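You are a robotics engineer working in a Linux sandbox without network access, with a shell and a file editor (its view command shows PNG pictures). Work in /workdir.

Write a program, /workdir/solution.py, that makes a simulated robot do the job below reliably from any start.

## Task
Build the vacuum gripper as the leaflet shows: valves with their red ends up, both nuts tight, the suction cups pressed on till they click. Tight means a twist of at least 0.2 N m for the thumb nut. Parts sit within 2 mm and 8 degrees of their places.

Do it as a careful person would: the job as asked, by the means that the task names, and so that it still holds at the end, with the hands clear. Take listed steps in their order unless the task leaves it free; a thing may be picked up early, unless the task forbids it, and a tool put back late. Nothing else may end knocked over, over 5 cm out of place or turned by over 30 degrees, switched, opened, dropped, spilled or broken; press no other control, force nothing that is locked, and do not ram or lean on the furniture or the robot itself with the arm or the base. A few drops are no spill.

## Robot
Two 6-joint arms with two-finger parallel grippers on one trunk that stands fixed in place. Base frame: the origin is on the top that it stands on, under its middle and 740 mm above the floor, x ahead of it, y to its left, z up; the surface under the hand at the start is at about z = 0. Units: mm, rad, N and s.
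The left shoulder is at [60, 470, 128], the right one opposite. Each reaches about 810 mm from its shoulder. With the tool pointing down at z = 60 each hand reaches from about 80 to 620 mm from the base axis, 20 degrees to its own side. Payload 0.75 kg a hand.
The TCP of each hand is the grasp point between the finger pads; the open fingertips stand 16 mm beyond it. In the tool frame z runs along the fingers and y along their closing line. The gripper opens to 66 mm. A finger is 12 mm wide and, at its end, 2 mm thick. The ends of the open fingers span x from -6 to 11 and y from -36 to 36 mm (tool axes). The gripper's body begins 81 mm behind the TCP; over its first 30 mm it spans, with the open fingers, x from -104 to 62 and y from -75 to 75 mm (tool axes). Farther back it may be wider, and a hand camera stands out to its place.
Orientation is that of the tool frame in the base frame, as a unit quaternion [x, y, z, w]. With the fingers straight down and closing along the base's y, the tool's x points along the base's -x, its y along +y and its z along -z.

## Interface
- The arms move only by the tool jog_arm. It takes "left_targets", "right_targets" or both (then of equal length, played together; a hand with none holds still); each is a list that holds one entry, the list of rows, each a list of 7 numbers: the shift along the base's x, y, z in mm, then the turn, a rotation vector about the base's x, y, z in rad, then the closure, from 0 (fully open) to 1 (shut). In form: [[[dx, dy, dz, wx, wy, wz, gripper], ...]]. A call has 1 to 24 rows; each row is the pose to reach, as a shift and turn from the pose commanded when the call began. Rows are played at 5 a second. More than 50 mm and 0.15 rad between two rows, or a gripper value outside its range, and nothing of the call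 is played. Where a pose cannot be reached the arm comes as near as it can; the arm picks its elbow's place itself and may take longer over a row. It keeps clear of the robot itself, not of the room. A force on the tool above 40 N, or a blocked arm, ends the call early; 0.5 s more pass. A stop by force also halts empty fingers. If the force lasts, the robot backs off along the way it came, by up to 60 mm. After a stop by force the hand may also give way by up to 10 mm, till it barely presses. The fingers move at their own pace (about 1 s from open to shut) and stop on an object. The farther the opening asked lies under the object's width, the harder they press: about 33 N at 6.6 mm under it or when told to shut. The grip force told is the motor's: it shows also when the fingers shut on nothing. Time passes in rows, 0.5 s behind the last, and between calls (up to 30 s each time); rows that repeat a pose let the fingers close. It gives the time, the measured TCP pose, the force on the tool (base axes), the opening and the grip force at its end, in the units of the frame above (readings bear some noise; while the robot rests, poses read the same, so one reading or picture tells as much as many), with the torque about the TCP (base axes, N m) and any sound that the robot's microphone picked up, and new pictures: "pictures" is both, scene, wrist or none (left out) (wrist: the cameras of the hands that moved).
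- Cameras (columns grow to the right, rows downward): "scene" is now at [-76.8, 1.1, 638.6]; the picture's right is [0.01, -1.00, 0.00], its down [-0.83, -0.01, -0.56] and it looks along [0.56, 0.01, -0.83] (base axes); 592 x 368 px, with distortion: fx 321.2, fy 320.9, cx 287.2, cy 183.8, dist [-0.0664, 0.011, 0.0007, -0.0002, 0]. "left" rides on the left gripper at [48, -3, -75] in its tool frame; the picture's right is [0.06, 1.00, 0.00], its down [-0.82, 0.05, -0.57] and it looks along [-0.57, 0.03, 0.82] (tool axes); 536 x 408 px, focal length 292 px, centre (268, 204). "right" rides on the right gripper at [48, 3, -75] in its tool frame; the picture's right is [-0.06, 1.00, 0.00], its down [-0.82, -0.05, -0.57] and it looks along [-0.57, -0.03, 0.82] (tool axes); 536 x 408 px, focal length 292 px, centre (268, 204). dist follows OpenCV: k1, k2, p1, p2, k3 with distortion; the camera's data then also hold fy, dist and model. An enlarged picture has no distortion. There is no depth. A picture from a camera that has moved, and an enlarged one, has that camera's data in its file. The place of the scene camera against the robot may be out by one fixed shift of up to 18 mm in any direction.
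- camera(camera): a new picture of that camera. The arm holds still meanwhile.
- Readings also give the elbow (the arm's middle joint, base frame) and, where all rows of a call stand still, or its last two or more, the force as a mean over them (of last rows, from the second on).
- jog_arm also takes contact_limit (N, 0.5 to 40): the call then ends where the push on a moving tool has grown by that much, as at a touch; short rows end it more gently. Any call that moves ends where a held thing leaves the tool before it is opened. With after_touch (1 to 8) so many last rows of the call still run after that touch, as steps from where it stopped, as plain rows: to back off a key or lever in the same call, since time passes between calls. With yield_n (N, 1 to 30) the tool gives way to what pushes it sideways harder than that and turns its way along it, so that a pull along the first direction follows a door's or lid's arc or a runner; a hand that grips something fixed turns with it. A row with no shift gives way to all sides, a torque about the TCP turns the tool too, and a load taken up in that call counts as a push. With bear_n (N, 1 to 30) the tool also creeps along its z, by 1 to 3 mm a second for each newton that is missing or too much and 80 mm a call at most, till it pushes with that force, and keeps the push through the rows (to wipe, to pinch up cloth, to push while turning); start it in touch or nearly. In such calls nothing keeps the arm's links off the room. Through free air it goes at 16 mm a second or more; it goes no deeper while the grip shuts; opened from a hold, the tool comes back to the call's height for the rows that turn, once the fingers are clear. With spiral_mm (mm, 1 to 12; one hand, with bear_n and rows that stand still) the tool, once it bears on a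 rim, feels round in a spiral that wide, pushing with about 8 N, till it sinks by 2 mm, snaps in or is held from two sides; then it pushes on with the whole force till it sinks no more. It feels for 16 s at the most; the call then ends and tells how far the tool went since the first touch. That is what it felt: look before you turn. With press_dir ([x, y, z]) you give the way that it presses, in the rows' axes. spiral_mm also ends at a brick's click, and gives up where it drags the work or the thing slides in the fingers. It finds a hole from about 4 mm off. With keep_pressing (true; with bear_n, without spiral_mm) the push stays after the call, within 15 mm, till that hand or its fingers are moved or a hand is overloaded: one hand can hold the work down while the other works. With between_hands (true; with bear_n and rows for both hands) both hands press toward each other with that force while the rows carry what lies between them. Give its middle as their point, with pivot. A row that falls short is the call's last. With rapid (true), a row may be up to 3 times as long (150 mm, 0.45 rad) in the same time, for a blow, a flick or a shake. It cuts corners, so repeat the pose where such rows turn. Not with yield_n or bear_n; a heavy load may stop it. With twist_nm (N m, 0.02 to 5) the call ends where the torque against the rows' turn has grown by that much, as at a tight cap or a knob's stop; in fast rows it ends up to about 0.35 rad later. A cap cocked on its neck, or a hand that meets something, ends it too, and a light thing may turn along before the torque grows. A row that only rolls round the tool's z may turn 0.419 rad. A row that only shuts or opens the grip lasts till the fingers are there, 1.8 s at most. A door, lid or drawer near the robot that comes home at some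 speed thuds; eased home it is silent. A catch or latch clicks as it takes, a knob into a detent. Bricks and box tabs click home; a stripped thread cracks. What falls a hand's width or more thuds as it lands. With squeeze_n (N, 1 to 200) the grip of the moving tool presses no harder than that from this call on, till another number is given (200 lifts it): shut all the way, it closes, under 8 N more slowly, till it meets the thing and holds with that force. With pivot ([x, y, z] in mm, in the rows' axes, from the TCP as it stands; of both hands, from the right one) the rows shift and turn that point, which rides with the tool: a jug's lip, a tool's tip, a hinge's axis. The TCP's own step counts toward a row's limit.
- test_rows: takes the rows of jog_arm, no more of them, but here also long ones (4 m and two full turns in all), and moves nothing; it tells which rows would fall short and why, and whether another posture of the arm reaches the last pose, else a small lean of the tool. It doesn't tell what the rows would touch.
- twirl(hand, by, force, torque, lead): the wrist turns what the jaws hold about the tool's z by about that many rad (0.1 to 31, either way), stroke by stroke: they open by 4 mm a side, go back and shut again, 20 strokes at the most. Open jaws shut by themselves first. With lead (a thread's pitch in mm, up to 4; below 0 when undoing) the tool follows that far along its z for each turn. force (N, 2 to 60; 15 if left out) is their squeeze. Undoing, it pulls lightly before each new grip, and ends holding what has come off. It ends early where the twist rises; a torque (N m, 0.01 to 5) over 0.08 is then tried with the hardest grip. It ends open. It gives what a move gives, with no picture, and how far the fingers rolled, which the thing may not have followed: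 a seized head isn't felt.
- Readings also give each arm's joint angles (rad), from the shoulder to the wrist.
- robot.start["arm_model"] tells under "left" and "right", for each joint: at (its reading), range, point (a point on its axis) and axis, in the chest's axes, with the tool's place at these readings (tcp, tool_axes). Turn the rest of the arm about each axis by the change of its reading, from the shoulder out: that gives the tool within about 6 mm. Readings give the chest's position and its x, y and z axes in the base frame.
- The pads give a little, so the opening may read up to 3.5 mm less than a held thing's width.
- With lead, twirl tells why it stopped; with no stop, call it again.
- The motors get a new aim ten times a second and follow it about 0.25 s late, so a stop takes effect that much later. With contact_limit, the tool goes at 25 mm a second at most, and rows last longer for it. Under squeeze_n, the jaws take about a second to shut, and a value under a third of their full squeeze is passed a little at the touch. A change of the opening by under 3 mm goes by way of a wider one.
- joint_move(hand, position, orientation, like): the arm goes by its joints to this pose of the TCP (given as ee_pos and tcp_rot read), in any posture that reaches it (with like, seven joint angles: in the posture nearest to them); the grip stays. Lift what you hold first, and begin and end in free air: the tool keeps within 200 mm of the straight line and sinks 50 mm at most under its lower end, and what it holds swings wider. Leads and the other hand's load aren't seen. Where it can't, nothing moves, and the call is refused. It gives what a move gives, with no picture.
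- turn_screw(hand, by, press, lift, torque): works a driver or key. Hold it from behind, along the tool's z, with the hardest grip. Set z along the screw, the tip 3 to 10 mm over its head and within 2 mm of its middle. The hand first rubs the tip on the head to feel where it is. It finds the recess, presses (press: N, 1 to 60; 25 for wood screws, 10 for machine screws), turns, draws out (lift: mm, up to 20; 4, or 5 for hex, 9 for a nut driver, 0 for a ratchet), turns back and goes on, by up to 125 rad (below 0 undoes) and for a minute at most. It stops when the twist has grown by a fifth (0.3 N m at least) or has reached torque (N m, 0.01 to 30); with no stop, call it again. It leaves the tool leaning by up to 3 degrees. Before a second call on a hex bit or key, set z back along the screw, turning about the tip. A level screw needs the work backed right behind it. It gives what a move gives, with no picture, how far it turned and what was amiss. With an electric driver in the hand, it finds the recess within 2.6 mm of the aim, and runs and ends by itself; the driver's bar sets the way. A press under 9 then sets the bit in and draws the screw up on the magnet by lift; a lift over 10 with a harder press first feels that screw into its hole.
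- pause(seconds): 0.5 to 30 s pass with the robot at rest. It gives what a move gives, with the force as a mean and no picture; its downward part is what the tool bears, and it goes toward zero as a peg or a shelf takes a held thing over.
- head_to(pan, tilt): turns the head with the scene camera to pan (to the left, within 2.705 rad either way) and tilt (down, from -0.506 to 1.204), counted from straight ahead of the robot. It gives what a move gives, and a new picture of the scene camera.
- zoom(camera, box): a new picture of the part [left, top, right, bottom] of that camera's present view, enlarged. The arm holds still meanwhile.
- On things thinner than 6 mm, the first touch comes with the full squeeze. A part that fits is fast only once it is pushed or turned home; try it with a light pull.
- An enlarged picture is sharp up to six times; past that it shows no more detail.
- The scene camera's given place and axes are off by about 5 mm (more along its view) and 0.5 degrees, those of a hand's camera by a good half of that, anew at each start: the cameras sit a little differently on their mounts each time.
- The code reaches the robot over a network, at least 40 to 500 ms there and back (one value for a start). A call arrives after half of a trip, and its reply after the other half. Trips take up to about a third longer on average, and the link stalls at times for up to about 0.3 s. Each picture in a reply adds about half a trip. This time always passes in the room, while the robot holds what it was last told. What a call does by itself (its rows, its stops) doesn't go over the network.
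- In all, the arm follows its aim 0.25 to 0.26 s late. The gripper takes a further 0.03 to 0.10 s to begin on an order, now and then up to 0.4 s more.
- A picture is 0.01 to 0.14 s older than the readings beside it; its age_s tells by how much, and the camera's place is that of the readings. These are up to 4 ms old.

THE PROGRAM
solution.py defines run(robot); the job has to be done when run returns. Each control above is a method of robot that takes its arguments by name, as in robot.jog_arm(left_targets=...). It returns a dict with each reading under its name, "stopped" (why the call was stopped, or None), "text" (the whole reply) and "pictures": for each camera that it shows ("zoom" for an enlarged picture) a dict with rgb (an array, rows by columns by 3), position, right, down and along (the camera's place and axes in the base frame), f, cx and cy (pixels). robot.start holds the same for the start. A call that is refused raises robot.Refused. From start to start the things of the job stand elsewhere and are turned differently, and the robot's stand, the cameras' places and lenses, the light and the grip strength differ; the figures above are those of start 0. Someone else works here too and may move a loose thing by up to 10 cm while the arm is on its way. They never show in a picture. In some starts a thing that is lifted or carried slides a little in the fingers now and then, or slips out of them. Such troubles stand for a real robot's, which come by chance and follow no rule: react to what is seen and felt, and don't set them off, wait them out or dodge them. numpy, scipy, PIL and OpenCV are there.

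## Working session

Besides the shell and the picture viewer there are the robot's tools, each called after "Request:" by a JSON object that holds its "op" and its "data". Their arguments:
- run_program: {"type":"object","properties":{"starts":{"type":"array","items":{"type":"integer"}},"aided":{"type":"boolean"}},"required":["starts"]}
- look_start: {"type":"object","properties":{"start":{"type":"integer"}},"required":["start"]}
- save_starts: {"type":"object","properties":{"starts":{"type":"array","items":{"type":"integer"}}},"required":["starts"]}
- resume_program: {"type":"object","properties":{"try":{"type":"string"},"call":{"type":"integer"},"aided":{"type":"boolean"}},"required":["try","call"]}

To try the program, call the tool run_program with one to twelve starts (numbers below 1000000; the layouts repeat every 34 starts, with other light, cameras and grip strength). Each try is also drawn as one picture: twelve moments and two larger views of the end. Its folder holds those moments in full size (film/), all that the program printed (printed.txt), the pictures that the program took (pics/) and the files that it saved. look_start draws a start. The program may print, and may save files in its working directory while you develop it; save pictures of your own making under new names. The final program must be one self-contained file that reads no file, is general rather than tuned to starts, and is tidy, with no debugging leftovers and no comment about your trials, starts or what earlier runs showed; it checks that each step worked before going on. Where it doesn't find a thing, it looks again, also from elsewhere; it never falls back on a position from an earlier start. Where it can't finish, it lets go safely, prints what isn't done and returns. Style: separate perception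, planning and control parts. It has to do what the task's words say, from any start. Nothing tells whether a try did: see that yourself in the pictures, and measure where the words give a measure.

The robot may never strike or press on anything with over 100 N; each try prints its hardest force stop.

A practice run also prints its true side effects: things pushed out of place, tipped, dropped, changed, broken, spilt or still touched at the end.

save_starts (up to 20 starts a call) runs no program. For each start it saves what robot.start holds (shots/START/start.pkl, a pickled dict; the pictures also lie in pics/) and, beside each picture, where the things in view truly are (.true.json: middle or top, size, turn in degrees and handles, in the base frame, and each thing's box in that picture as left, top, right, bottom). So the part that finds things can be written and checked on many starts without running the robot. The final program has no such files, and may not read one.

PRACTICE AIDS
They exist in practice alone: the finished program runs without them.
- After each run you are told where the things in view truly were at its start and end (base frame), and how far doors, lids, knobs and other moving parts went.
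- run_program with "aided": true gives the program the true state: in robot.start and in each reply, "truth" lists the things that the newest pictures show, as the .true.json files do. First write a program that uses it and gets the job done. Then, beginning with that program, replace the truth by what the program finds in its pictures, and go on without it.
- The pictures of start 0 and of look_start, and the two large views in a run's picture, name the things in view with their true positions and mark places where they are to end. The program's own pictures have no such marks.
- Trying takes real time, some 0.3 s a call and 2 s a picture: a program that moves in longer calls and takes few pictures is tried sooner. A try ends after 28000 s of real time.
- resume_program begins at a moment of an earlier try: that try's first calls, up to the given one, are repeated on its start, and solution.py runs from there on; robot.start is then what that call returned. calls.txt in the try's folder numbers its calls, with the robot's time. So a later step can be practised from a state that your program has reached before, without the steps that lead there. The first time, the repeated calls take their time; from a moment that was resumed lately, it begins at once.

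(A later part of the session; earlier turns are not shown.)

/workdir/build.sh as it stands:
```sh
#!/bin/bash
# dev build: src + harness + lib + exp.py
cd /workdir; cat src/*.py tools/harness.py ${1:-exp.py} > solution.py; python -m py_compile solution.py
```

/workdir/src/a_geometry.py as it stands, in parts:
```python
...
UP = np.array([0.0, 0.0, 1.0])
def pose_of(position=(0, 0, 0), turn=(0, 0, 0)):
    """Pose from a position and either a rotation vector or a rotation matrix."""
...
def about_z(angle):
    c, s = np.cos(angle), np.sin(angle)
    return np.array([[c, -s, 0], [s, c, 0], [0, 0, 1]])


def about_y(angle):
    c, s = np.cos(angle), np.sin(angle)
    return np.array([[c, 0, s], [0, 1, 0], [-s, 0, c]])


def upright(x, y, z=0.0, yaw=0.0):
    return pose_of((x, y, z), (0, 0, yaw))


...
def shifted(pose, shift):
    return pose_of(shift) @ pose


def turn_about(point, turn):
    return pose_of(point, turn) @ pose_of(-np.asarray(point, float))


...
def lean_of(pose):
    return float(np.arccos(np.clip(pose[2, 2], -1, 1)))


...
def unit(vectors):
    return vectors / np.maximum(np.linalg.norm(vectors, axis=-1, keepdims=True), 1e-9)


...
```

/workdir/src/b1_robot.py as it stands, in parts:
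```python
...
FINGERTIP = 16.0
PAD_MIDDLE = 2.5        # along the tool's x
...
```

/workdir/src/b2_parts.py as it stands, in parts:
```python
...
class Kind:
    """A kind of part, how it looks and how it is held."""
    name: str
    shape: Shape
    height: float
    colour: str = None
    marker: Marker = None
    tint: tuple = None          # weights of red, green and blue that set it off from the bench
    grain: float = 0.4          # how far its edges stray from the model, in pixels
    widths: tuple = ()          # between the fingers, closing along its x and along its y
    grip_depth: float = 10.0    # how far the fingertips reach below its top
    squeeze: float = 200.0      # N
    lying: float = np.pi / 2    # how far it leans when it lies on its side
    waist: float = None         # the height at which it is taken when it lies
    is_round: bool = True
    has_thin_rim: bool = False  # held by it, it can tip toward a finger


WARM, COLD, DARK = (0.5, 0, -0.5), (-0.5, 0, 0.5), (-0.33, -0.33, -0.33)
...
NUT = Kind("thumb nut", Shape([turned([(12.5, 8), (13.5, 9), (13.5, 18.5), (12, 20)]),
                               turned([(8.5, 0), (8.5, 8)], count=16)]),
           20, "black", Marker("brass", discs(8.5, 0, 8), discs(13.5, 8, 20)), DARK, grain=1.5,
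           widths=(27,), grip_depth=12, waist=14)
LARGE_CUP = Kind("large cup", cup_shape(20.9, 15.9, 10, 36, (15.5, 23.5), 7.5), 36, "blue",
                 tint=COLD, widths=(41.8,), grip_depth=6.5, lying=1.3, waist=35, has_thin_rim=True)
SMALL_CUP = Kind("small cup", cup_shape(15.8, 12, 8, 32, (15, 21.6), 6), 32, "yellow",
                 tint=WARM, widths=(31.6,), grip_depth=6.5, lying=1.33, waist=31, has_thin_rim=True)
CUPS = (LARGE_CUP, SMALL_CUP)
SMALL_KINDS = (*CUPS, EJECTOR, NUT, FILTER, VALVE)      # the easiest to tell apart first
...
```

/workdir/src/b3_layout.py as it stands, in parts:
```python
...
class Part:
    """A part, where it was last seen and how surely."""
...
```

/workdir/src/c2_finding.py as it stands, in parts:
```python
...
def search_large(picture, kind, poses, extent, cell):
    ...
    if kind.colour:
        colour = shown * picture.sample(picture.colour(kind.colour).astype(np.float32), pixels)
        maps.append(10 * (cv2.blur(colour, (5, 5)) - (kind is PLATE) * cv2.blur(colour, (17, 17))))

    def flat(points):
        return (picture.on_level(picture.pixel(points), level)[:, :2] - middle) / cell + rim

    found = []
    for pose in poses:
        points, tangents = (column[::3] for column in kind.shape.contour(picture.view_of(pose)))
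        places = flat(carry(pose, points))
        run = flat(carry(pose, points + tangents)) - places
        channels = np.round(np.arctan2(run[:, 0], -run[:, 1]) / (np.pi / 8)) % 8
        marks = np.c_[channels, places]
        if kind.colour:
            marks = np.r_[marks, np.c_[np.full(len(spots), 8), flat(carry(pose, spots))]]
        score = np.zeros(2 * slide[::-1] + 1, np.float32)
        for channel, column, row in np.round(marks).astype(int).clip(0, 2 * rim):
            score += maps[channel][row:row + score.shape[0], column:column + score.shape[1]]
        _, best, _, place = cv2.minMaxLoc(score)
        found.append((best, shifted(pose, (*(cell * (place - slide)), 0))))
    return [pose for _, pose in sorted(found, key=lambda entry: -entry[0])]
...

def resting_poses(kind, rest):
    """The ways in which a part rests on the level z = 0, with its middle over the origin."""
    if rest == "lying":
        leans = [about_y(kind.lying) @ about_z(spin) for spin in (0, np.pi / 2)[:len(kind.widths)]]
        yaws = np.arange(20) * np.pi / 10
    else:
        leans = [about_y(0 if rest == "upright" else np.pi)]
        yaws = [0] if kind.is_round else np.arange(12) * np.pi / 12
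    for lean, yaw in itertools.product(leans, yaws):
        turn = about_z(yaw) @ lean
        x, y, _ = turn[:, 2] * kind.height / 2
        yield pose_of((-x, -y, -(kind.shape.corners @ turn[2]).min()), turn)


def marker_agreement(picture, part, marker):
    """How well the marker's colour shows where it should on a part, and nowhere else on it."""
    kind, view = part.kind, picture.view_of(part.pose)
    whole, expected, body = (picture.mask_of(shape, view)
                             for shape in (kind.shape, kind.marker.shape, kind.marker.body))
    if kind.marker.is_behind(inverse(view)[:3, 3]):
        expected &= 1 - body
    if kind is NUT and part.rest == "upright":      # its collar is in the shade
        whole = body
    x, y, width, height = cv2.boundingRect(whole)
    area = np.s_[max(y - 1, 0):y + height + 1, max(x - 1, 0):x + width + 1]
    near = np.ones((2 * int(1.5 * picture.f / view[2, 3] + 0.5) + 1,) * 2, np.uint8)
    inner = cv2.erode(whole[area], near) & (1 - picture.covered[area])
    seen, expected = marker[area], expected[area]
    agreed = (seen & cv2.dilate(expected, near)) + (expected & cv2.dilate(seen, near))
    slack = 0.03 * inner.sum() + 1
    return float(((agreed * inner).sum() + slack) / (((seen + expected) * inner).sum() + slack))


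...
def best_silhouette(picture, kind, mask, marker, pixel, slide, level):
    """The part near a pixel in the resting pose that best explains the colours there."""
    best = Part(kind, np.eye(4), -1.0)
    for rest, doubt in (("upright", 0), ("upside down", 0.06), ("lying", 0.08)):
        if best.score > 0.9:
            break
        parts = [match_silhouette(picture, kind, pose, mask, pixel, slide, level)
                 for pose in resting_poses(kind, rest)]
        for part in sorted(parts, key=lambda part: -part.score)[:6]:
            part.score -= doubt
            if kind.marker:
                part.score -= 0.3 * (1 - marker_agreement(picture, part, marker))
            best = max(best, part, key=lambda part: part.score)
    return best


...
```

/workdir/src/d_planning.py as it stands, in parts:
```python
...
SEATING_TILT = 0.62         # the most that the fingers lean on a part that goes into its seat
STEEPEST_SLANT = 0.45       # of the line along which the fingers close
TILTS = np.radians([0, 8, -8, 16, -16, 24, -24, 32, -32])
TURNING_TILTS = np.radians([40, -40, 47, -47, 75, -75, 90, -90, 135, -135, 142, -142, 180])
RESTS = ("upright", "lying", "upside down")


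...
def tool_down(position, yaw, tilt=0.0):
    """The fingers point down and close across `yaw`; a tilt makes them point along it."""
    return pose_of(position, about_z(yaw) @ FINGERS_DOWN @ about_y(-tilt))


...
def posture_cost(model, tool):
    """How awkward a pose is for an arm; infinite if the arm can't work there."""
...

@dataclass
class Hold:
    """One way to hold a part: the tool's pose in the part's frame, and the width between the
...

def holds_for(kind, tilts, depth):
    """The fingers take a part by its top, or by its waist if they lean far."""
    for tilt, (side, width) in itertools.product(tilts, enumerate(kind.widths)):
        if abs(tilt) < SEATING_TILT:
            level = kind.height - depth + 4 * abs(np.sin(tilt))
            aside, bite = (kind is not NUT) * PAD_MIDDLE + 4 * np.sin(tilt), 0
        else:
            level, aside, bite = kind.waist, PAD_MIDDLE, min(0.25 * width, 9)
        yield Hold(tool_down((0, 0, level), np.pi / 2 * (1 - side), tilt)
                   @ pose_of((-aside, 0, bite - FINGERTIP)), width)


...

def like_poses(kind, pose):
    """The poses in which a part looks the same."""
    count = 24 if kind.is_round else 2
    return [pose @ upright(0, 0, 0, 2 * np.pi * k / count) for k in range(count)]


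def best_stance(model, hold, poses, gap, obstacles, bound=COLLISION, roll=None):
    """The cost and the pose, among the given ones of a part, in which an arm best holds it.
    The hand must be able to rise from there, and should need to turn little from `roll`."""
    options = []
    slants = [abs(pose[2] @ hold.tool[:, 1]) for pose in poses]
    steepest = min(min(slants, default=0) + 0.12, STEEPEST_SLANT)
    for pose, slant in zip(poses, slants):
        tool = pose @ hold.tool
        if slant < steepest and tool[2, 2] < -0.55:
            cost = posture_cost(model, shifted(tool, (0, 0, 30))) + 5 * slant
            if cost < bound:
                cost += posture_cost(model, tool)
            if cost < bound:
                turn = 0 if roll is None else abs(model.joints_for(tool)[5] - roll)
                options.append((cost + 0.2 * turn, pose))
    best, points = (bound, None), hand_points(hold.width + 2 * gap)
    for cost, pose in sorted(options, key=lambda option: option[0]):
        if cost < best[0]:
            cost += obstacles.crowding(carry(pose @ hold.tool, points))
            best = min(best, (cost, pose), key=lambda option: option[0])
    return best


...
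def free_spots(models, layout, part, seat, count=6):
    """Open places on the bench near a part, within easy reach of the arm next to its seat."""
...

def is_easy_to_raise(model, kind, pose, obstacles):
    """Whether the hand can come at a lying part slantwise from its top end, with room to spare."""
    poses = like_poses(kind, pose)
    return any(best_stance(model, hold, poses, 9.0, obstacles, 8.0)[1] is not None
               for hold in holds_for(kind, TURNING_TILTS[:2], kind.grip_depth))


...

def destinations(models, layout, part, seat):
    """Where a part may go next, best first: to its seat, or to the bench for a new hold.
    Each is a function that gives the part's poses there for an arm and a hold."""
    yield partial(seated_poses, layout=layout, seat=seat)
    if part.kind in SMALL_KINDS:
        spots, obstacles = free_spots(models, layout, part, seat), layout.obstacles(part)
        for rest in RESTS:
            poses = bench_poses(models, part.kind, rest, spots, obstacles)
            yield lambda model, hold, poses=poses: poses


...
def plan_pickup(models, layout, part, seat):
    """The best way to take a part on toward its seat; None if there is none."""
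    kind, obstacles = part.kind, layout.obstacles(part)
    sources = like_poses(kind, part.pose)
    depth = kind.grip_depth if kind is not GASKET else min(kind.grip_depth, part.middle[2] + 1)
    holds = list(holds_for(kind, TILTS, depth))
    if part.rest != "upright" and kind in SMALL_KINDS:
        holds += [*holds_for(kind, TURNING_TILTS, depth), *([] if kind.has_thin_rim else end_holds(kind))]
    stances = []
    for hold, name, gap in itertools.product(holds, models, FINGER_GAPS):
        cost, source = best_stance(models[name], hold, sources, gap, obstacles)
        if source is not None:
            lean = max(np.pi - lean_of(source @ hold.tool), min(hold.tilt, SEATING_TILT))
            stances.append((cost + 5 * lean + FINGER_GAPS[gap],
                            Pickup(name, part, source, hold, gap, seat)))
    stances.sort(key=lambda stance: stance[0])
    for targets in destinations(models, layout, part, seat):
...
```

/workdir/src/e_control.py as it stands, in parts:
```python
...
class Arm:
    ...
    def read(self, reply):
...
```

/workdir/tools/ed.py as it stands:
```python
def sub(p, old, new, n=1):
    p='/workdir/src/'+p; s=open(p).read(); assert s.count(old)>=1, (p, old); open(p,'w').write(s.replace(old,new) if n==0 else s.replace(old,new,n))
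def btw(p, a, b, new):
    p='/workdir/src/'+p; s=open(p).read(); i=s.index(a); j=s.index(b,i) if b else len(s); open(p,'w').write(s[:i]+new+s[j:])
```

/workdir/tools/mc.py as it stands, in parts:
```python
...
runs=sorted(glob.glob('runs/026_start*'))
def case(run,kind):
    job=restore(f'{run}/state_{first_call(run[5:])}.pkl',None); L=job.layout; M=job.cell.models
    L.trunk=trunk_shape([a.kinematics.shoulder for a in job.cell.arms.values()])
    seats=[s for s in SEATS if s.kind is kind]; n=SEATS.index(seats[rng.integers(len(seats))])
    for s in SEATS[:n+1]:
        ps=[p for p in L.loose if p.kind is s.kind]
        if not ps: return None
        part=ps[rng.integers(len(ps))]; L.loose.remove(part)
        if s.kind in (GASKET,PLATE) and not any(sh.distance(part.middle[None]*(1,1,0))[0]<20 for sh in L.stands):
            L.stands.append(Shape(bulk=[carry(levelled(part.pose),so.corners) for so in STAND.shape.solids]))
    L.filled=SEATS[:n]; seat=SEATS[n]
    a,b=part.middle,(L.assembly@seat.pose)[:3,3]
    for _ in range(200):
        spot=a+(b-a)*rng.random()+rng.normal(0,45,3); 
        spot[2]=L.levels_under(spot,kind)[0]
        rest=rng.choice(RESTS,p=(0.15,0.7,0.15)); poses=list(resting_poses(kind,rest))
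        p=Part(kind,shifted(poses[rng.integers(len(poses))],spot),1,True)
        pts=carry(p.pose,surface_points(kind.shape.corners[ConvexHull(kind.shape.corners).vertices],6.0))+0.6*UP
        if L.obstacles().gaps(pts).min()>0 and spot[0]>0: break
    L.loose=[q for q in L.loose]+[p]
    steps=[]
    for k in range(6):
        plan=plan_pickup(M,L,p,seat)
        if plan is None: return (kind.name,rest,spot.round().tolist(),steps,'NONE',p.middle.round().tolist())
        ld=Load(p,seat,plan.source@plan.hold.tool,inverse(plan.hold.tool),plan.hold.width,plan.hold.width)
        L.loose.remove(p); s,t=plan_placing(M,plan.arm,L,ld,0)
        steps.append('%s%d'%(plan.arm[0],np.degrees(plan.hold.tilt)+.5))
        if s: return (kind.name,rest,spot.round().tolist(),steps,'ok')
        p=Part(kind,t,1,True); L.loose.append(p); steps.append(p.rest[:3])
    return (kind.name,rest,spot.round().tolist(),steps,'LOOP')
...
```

```bash
cd /workdir && python - <<'E'
exec(open('/workdir/tools/ed.py').read())
sub('b2_parts.py','''    waist: float = None         # the height at which it is taken when it lies
''','''    waist: float = None         # the height at which it is taken when it lies
    collar: float = None        # the width of its foot, if that is narrower
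''')
sub('b2_parts.py','''tint=COLD, widths=(41.8,), grip_depth=6.5, lying=1.3, waist=35, has_thin_rim=True)''','''tint=COLD, widths=(41.8,), grip_depth=6.5, lying=1.3, waist=35, collar=20,
                 has_thin_rim=True)''')
sub('b2_parts.py','''tint=WARM, widths=(31.6,), grip_depth=6.5, lying=1.33, waist=31, has_thin_rim=True)''','''tint=WARM, widths=(31.6,), grip_depth=6.5, lying=1.33, waist=31, collar=16,
                 has_thin_rim=True)''')
btw('d_planning.py','def holds_for','def like_poses','''def top_holds(kind, depth):
    """The holds in which a part can go into its seat."""
    for tilt, (side, width) in itertools.product(TILTS, enumerate(kind.widths)):
        level = kind.height - depth + 4 * abs(np.sin(tilt))
        aside = (kind is not NUT) * PAD_MIDDLE + 4 * np.sin(tilt)
        yield Hold(tool_down((0, 0, level), np.pi / 2 * (1 - side), tilt)
                   @ pose_of((-aside, 0, -FINGERTIP)), width)


def side_holds(kind, tilts):
    """The fingers lean far on a part, and take it by its waist or by its collar."""
    grips = [(kind.waist, side, width) for side, width in enumerate(kind.widths)]
    for tilt in tilts:
        by_collar = [(4.0, 0, kind.collar)] if kind.collar and abs(tilt) > 1 else []
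        for level, side, width in grips + by_collar:
            yield Hold(tool_down((0, 0, level), np.pi / 2 * (1 - side), tilt)
                       @ pose_of((-PAD_MIDDLE, 0, min(0.25 * width, 9) - FINGERTIP)), width)


def end_holds(kind):
    """The fingers take a lying part by its two ends."""
    spins = [0] if kind.is_round else np.arange(12) * np.pi / 12
    for spin, side in itertools.product(spins, () if kind.has_thin_rim else (-1, 1)):
        tool = upright(0, 0, kind.height / 2, spin) @ pose_of(turn=(side * np.pi / 2, 0, 0))
        yield Hold(tool @ pose_of((-PAD_MIDDLE, 0, 4 - FINGERTIP)), kind.height)


''')
sub('d_planning.py','''    holds = list(holds_for(kind, TILTS, depth))
    if part.rest != "upright" and kind in SMALL_KINDS:
        holds += [*holds_for(kind, TURNING_TILTS, depth), *([] if kind.has_thin_rim else end_holds(kind))]
''','''    holds = list(top_holds(kind, depth))
    if part.rest != "upright" and kind in SMALL_KINDS:
        holds += [*side_holds(kind, TURNING_TILTS), *end_holds(kind)]
''')
sub('d_planning.py','''    slants = [abs(pose[2] @ hold.tool[:, 1]) for pose in poses]
    steepest = min(min(slants, default=0) + 0.12, STEEPEST_SLANT)
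    for pose, slant in zip(poses, slants):
        tool = pose @ hold.tool
        if slant < steepest and tool[2, 2] < -0.55:
            cost = posture_cost(model, shifted(tool, (0, 0, 30))) + 5 * slant
''','''    for pose in poses:
        tool = pose @ hold.tool
        slant = abs(tool[2, 1])
        if slant < STEEPEST_SLANT and tool[2, 2] < -0.55:
            cost = posture_cost(model, shifted(tool, (0, 0, 30))) + 15 * slant
''')
sub('d_planning.py','STEEPEST_SLANT = 0.45 ','STEEPEST_SLANT = 0.52 ')
btw('d_planning.py','def is_easy_to_raise','def destinations','''def is_easy_to_turn(model, part, obstacles):
    """Whether the hand can come at a part slantwise to turn it toward standing, with room to
    spare."""
    tilt = np.radians(40 if part.rest == "lying" else 142)
    poses = like_poses(part.kind, part.pose)
    return any(best_stance(model, hold, poses, 8.0, obstacles, 8.0)[1] is not None
               for hold in side_holds(part.kind, (tilt, -tilt)))


def bench_poses(models, kind, rest, spots, obstacles):
    """The poses in which to put a part down, so that it stands or is easy to turn."""
    poses = [shifted(pose, spot) for spot in spots for pose in resting_poses(kind, rest)]
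    return [like for pose in poses
            if rest == "upright" or any(is_easy_to_turn(model, Part(kind, pose), obstacles)
                                        for model in models.values())
            for like in like_poses(kind, pose)]


''')
E
(timeout 560 python tools/mc.py 1 100 > /tmp/m1.txt 2>&1 &) ; timeout 560 python tools/mc.py 2 100; sleep 15; cat /tmp/m1.txt
```

```text
14 small cup upside down [428.0, -15.0, 0.0] ['r142', 'ups', 'l180', 'ups', 'l180', 'ups', 'l180', 'ups', 'l180', 'ups', 'l180', 'ups'] LOOP
14 small cup lying [621.0, 60.0, 0.0] [] NONE [621.0, 60.0, 12.0]
10 large cup upside down [334.0, -21.0, 0.0] ['r180', 'ups', 'r180', 'ups', 'r180', 'ups', 'r180', 'ups', 'r180', 'ups', 'r180', 'ups'] LOOP
12 valve upside down [310.0, 68.0, 0.0] ['l180', 'ups', 'l180', 'ups', 'l180', 'ups', 'l180', 'ups', 'l180', 'ups', 'l180', 'ups'] LOOP
[(('LOOP', 0), 3), (('NONE', 0), 1), (('ok', 1), 31), (('ok', 2), 23), (('ok', 3), 38), (('ok', 4), 1)] 309
9 small cup upside down [216.0, -140.0, 39.0] ['r180', 'ups', 'r180', 'ups', 'r180', 'ups', 'r180', 'ups', 'r180', 'ups', 'r180', 'ups'] LOOP
13 valve lying [278.0, 35.0, 0.0] [] NONE [278.0, 35.0, 8.0]
16 small cup lying [252.0, -6.0, 39.0] [] NONE [252.0, -6.0, 51.0]
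13 small cup upside down [503.0, -312.0, 0.0] ['r180', 'ups', 'r180', 'ups', 'r180', 'ups', 'r180', 'ups', 'r180', 'ups', 'r180', 'ups'] LOOP
6 small cup upside down [460.0, -193.0, 0.0] ['r180', 'ups', 'r180', 'ups', 'r180', 'ups', 'r180', 'ups', 'r180', 'ups', 'r180', 'ups'] LOOP
13 large cup upside down [357.0, 27.0, 0.0] ['l180', 'ups', 'r180', 'ups', 'r180', 'ups', 'r180', 'ups', 'r180', 'ups', 'r180', 'ups'] LOOP
12 valve upside down [466.0, 331.0, 0.0] ['l180', 'ups', 'l180', 'ups', 'l180', 'ups', 'l180', 'ups', 'l180', 'ups', 'l180', 'ups'] LOOP
[(('LOOP', 0), 5), (('NONE', 0), 2), (('ok', 1), 29), (('ok', 2), 21), (('ok', 3), 36)] 314
```

```bash
cd /workdir && python - <<'E'
exec(open('/workdir/tools/ed.py').read())
btw('c2_finding.py','def resting_poses','def marker_agreement','''def leaning_poses(kind, lean):
    """The ways in which a part with this lean touches the level z = 0, with its middle over the
    origin."""
    if 0 < lean < np.pi:
        spins, yaws = (0, np.pi / 2)[:len(kind.widths)], np.arange(20) * np.pi / 10
    else:
        spins, yaws = [0], [0] if kind.is_round else np.arange(12) * np.pi / 12
    for spin, yaw in itertools.product(spins, yaws):
        turn = about_z(yaw) @ about_y(lean) @ about_z(spin)
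        x, y, _ = turn[:, 2] * kind.height / 2
        yield pose_of((-x, -y, -(kind.shape.corners @ turn[2]).min()), turn)


''')
sub('c2_finding.py','''    for rest, doubt in (("upright", 0), ("upside down", 0.06), ("lying", 0.08)):''','''    for lean, doubt in ((0, 0), (np.pi, 0.06), (kind.lying, 0.08)):''')
sub('c2_finding.py','for pose in resting_poses(kind, rest)]','for pose in leaning_poses(kind, lean)]')
sub('d_planning.py','RESTS = ("upright", "lying", "upside down")\n','')
btw('d_planning.py','def bench_poses','@dataclass\nclass Pickup','''def bench_poses(models, kind, lean, rest, spots, obstacles):
    """The poses with a given lean in which to put a part down. It drops from there to the lean
    `rest`, in which it must stand or be easy to turn."""
    poses = []
    for spot, (pose, resting) in itertools.product(
            spots, zip(leaning_poses(kind, lean), itertools.cycle(leaning_poses(kind, rest)))):
        part = Part(kind, shifted(resting, spot))
        if rest == 0 or any(is_easy_to_turn(model, part, obstacles) for model in models.values()):
            poses += like_poses(kind, shifted(pose, spot))
    return poses


def destinations(models, layout, part, seat):
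    """Where a part may go next, best first: to its seat, or to the bench for a new hold.
    Each is a function that gives the part's poses there for an arm and a hold."""
    yield partial(seated_poses, layout=layout, seat=seat)
    kind = part.kind
    if kind in SMALL_KINDS:
        spots, obstacles = free_spots(models, layout, part, seat), layout.obstacles(part)
        for lean, rest in (0, 0), (0.2, 0), (kind.lying,) * 2, (1.85, kind.lying), (np.pi, np.pi):
            poses = bench_poses(models, kind, lean, rest, spots, obstacles)
            yield lambda model, hold, poses=poses: poses


''')
E
sed -i "s/rest=rng.choice(RESTS,p=(0.15,0.7,0.15)); poses=list(resting_poses(kind,rest))/rest=rng.choice([0,kind.lying,np.pi],p=(0.1,0.7,0.2)); poses=list(leaning_poses(kind,rest)); rest=round(float(rest),1)/; s/p=Part(kind,t,1,True); L.loose.append(p); steps.append(p.rest\[:3\])/steps.append(int(np.degrees(lean_of(t)))); p=Part(kind,fall(kind,t),1,True); L.loose.append(p)/" tools/mc.py
python - <<'E'
s=open('/workdir/tools/mc.py').read()
s=s.replace('def case(','''def fall(kind,t):
    l=lean_of(t); r=0 if l<0.7 else kind.lying if l<2.3 else np.pi
    if abs(l-r)<0.01: return t
    ax=unit(np.cross(UP,t[:3,2])); t=turn_about(Part(kind,t).middle,ax*(r-l))@t
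    return shifted(t,-Part(kind,t).foot*UP)
def case(''')
open('/workdir/tools/mc.py','w').write(s)
E
(timeout 570 python tools/mc.py 1 100 > /tmp/m1.txt 2>&1 &) ; timeout 570 python tools/mc.py 2 100; sleep 5; cat /tmp/m1.txt
```

```text
14 small cup 1.3 [621.0, 60.0, 0.0] [] NONE [621.0, 60.0, 12.0]
5 valve 3.1 [278.0, 64.0, 16.0] [] NONE [278.0, 64.0, 27.0]
14 filter 3.1 [599.0, 216.0, 0.0] [] NONE [599.0, 216.0, 11.0]
[(('NONE', 0), 3), (('ok', 1), 16), (('ok', 2), 40), (('ok', 3), 29), (('ok', 4), 1)] 257
9 valve 1.6 [317.0, -32.0, 0.0] [] NONE [317.0, -32.0, 8.0]
[(('NONE', 0), 1), (('ok', 1), 16), (('ok', 2), 42), (('ok', 3), 29)] 249
```

```bash
cd /workdir
./build.sh tools/exp_drop.py
```

```text
(no output)
```

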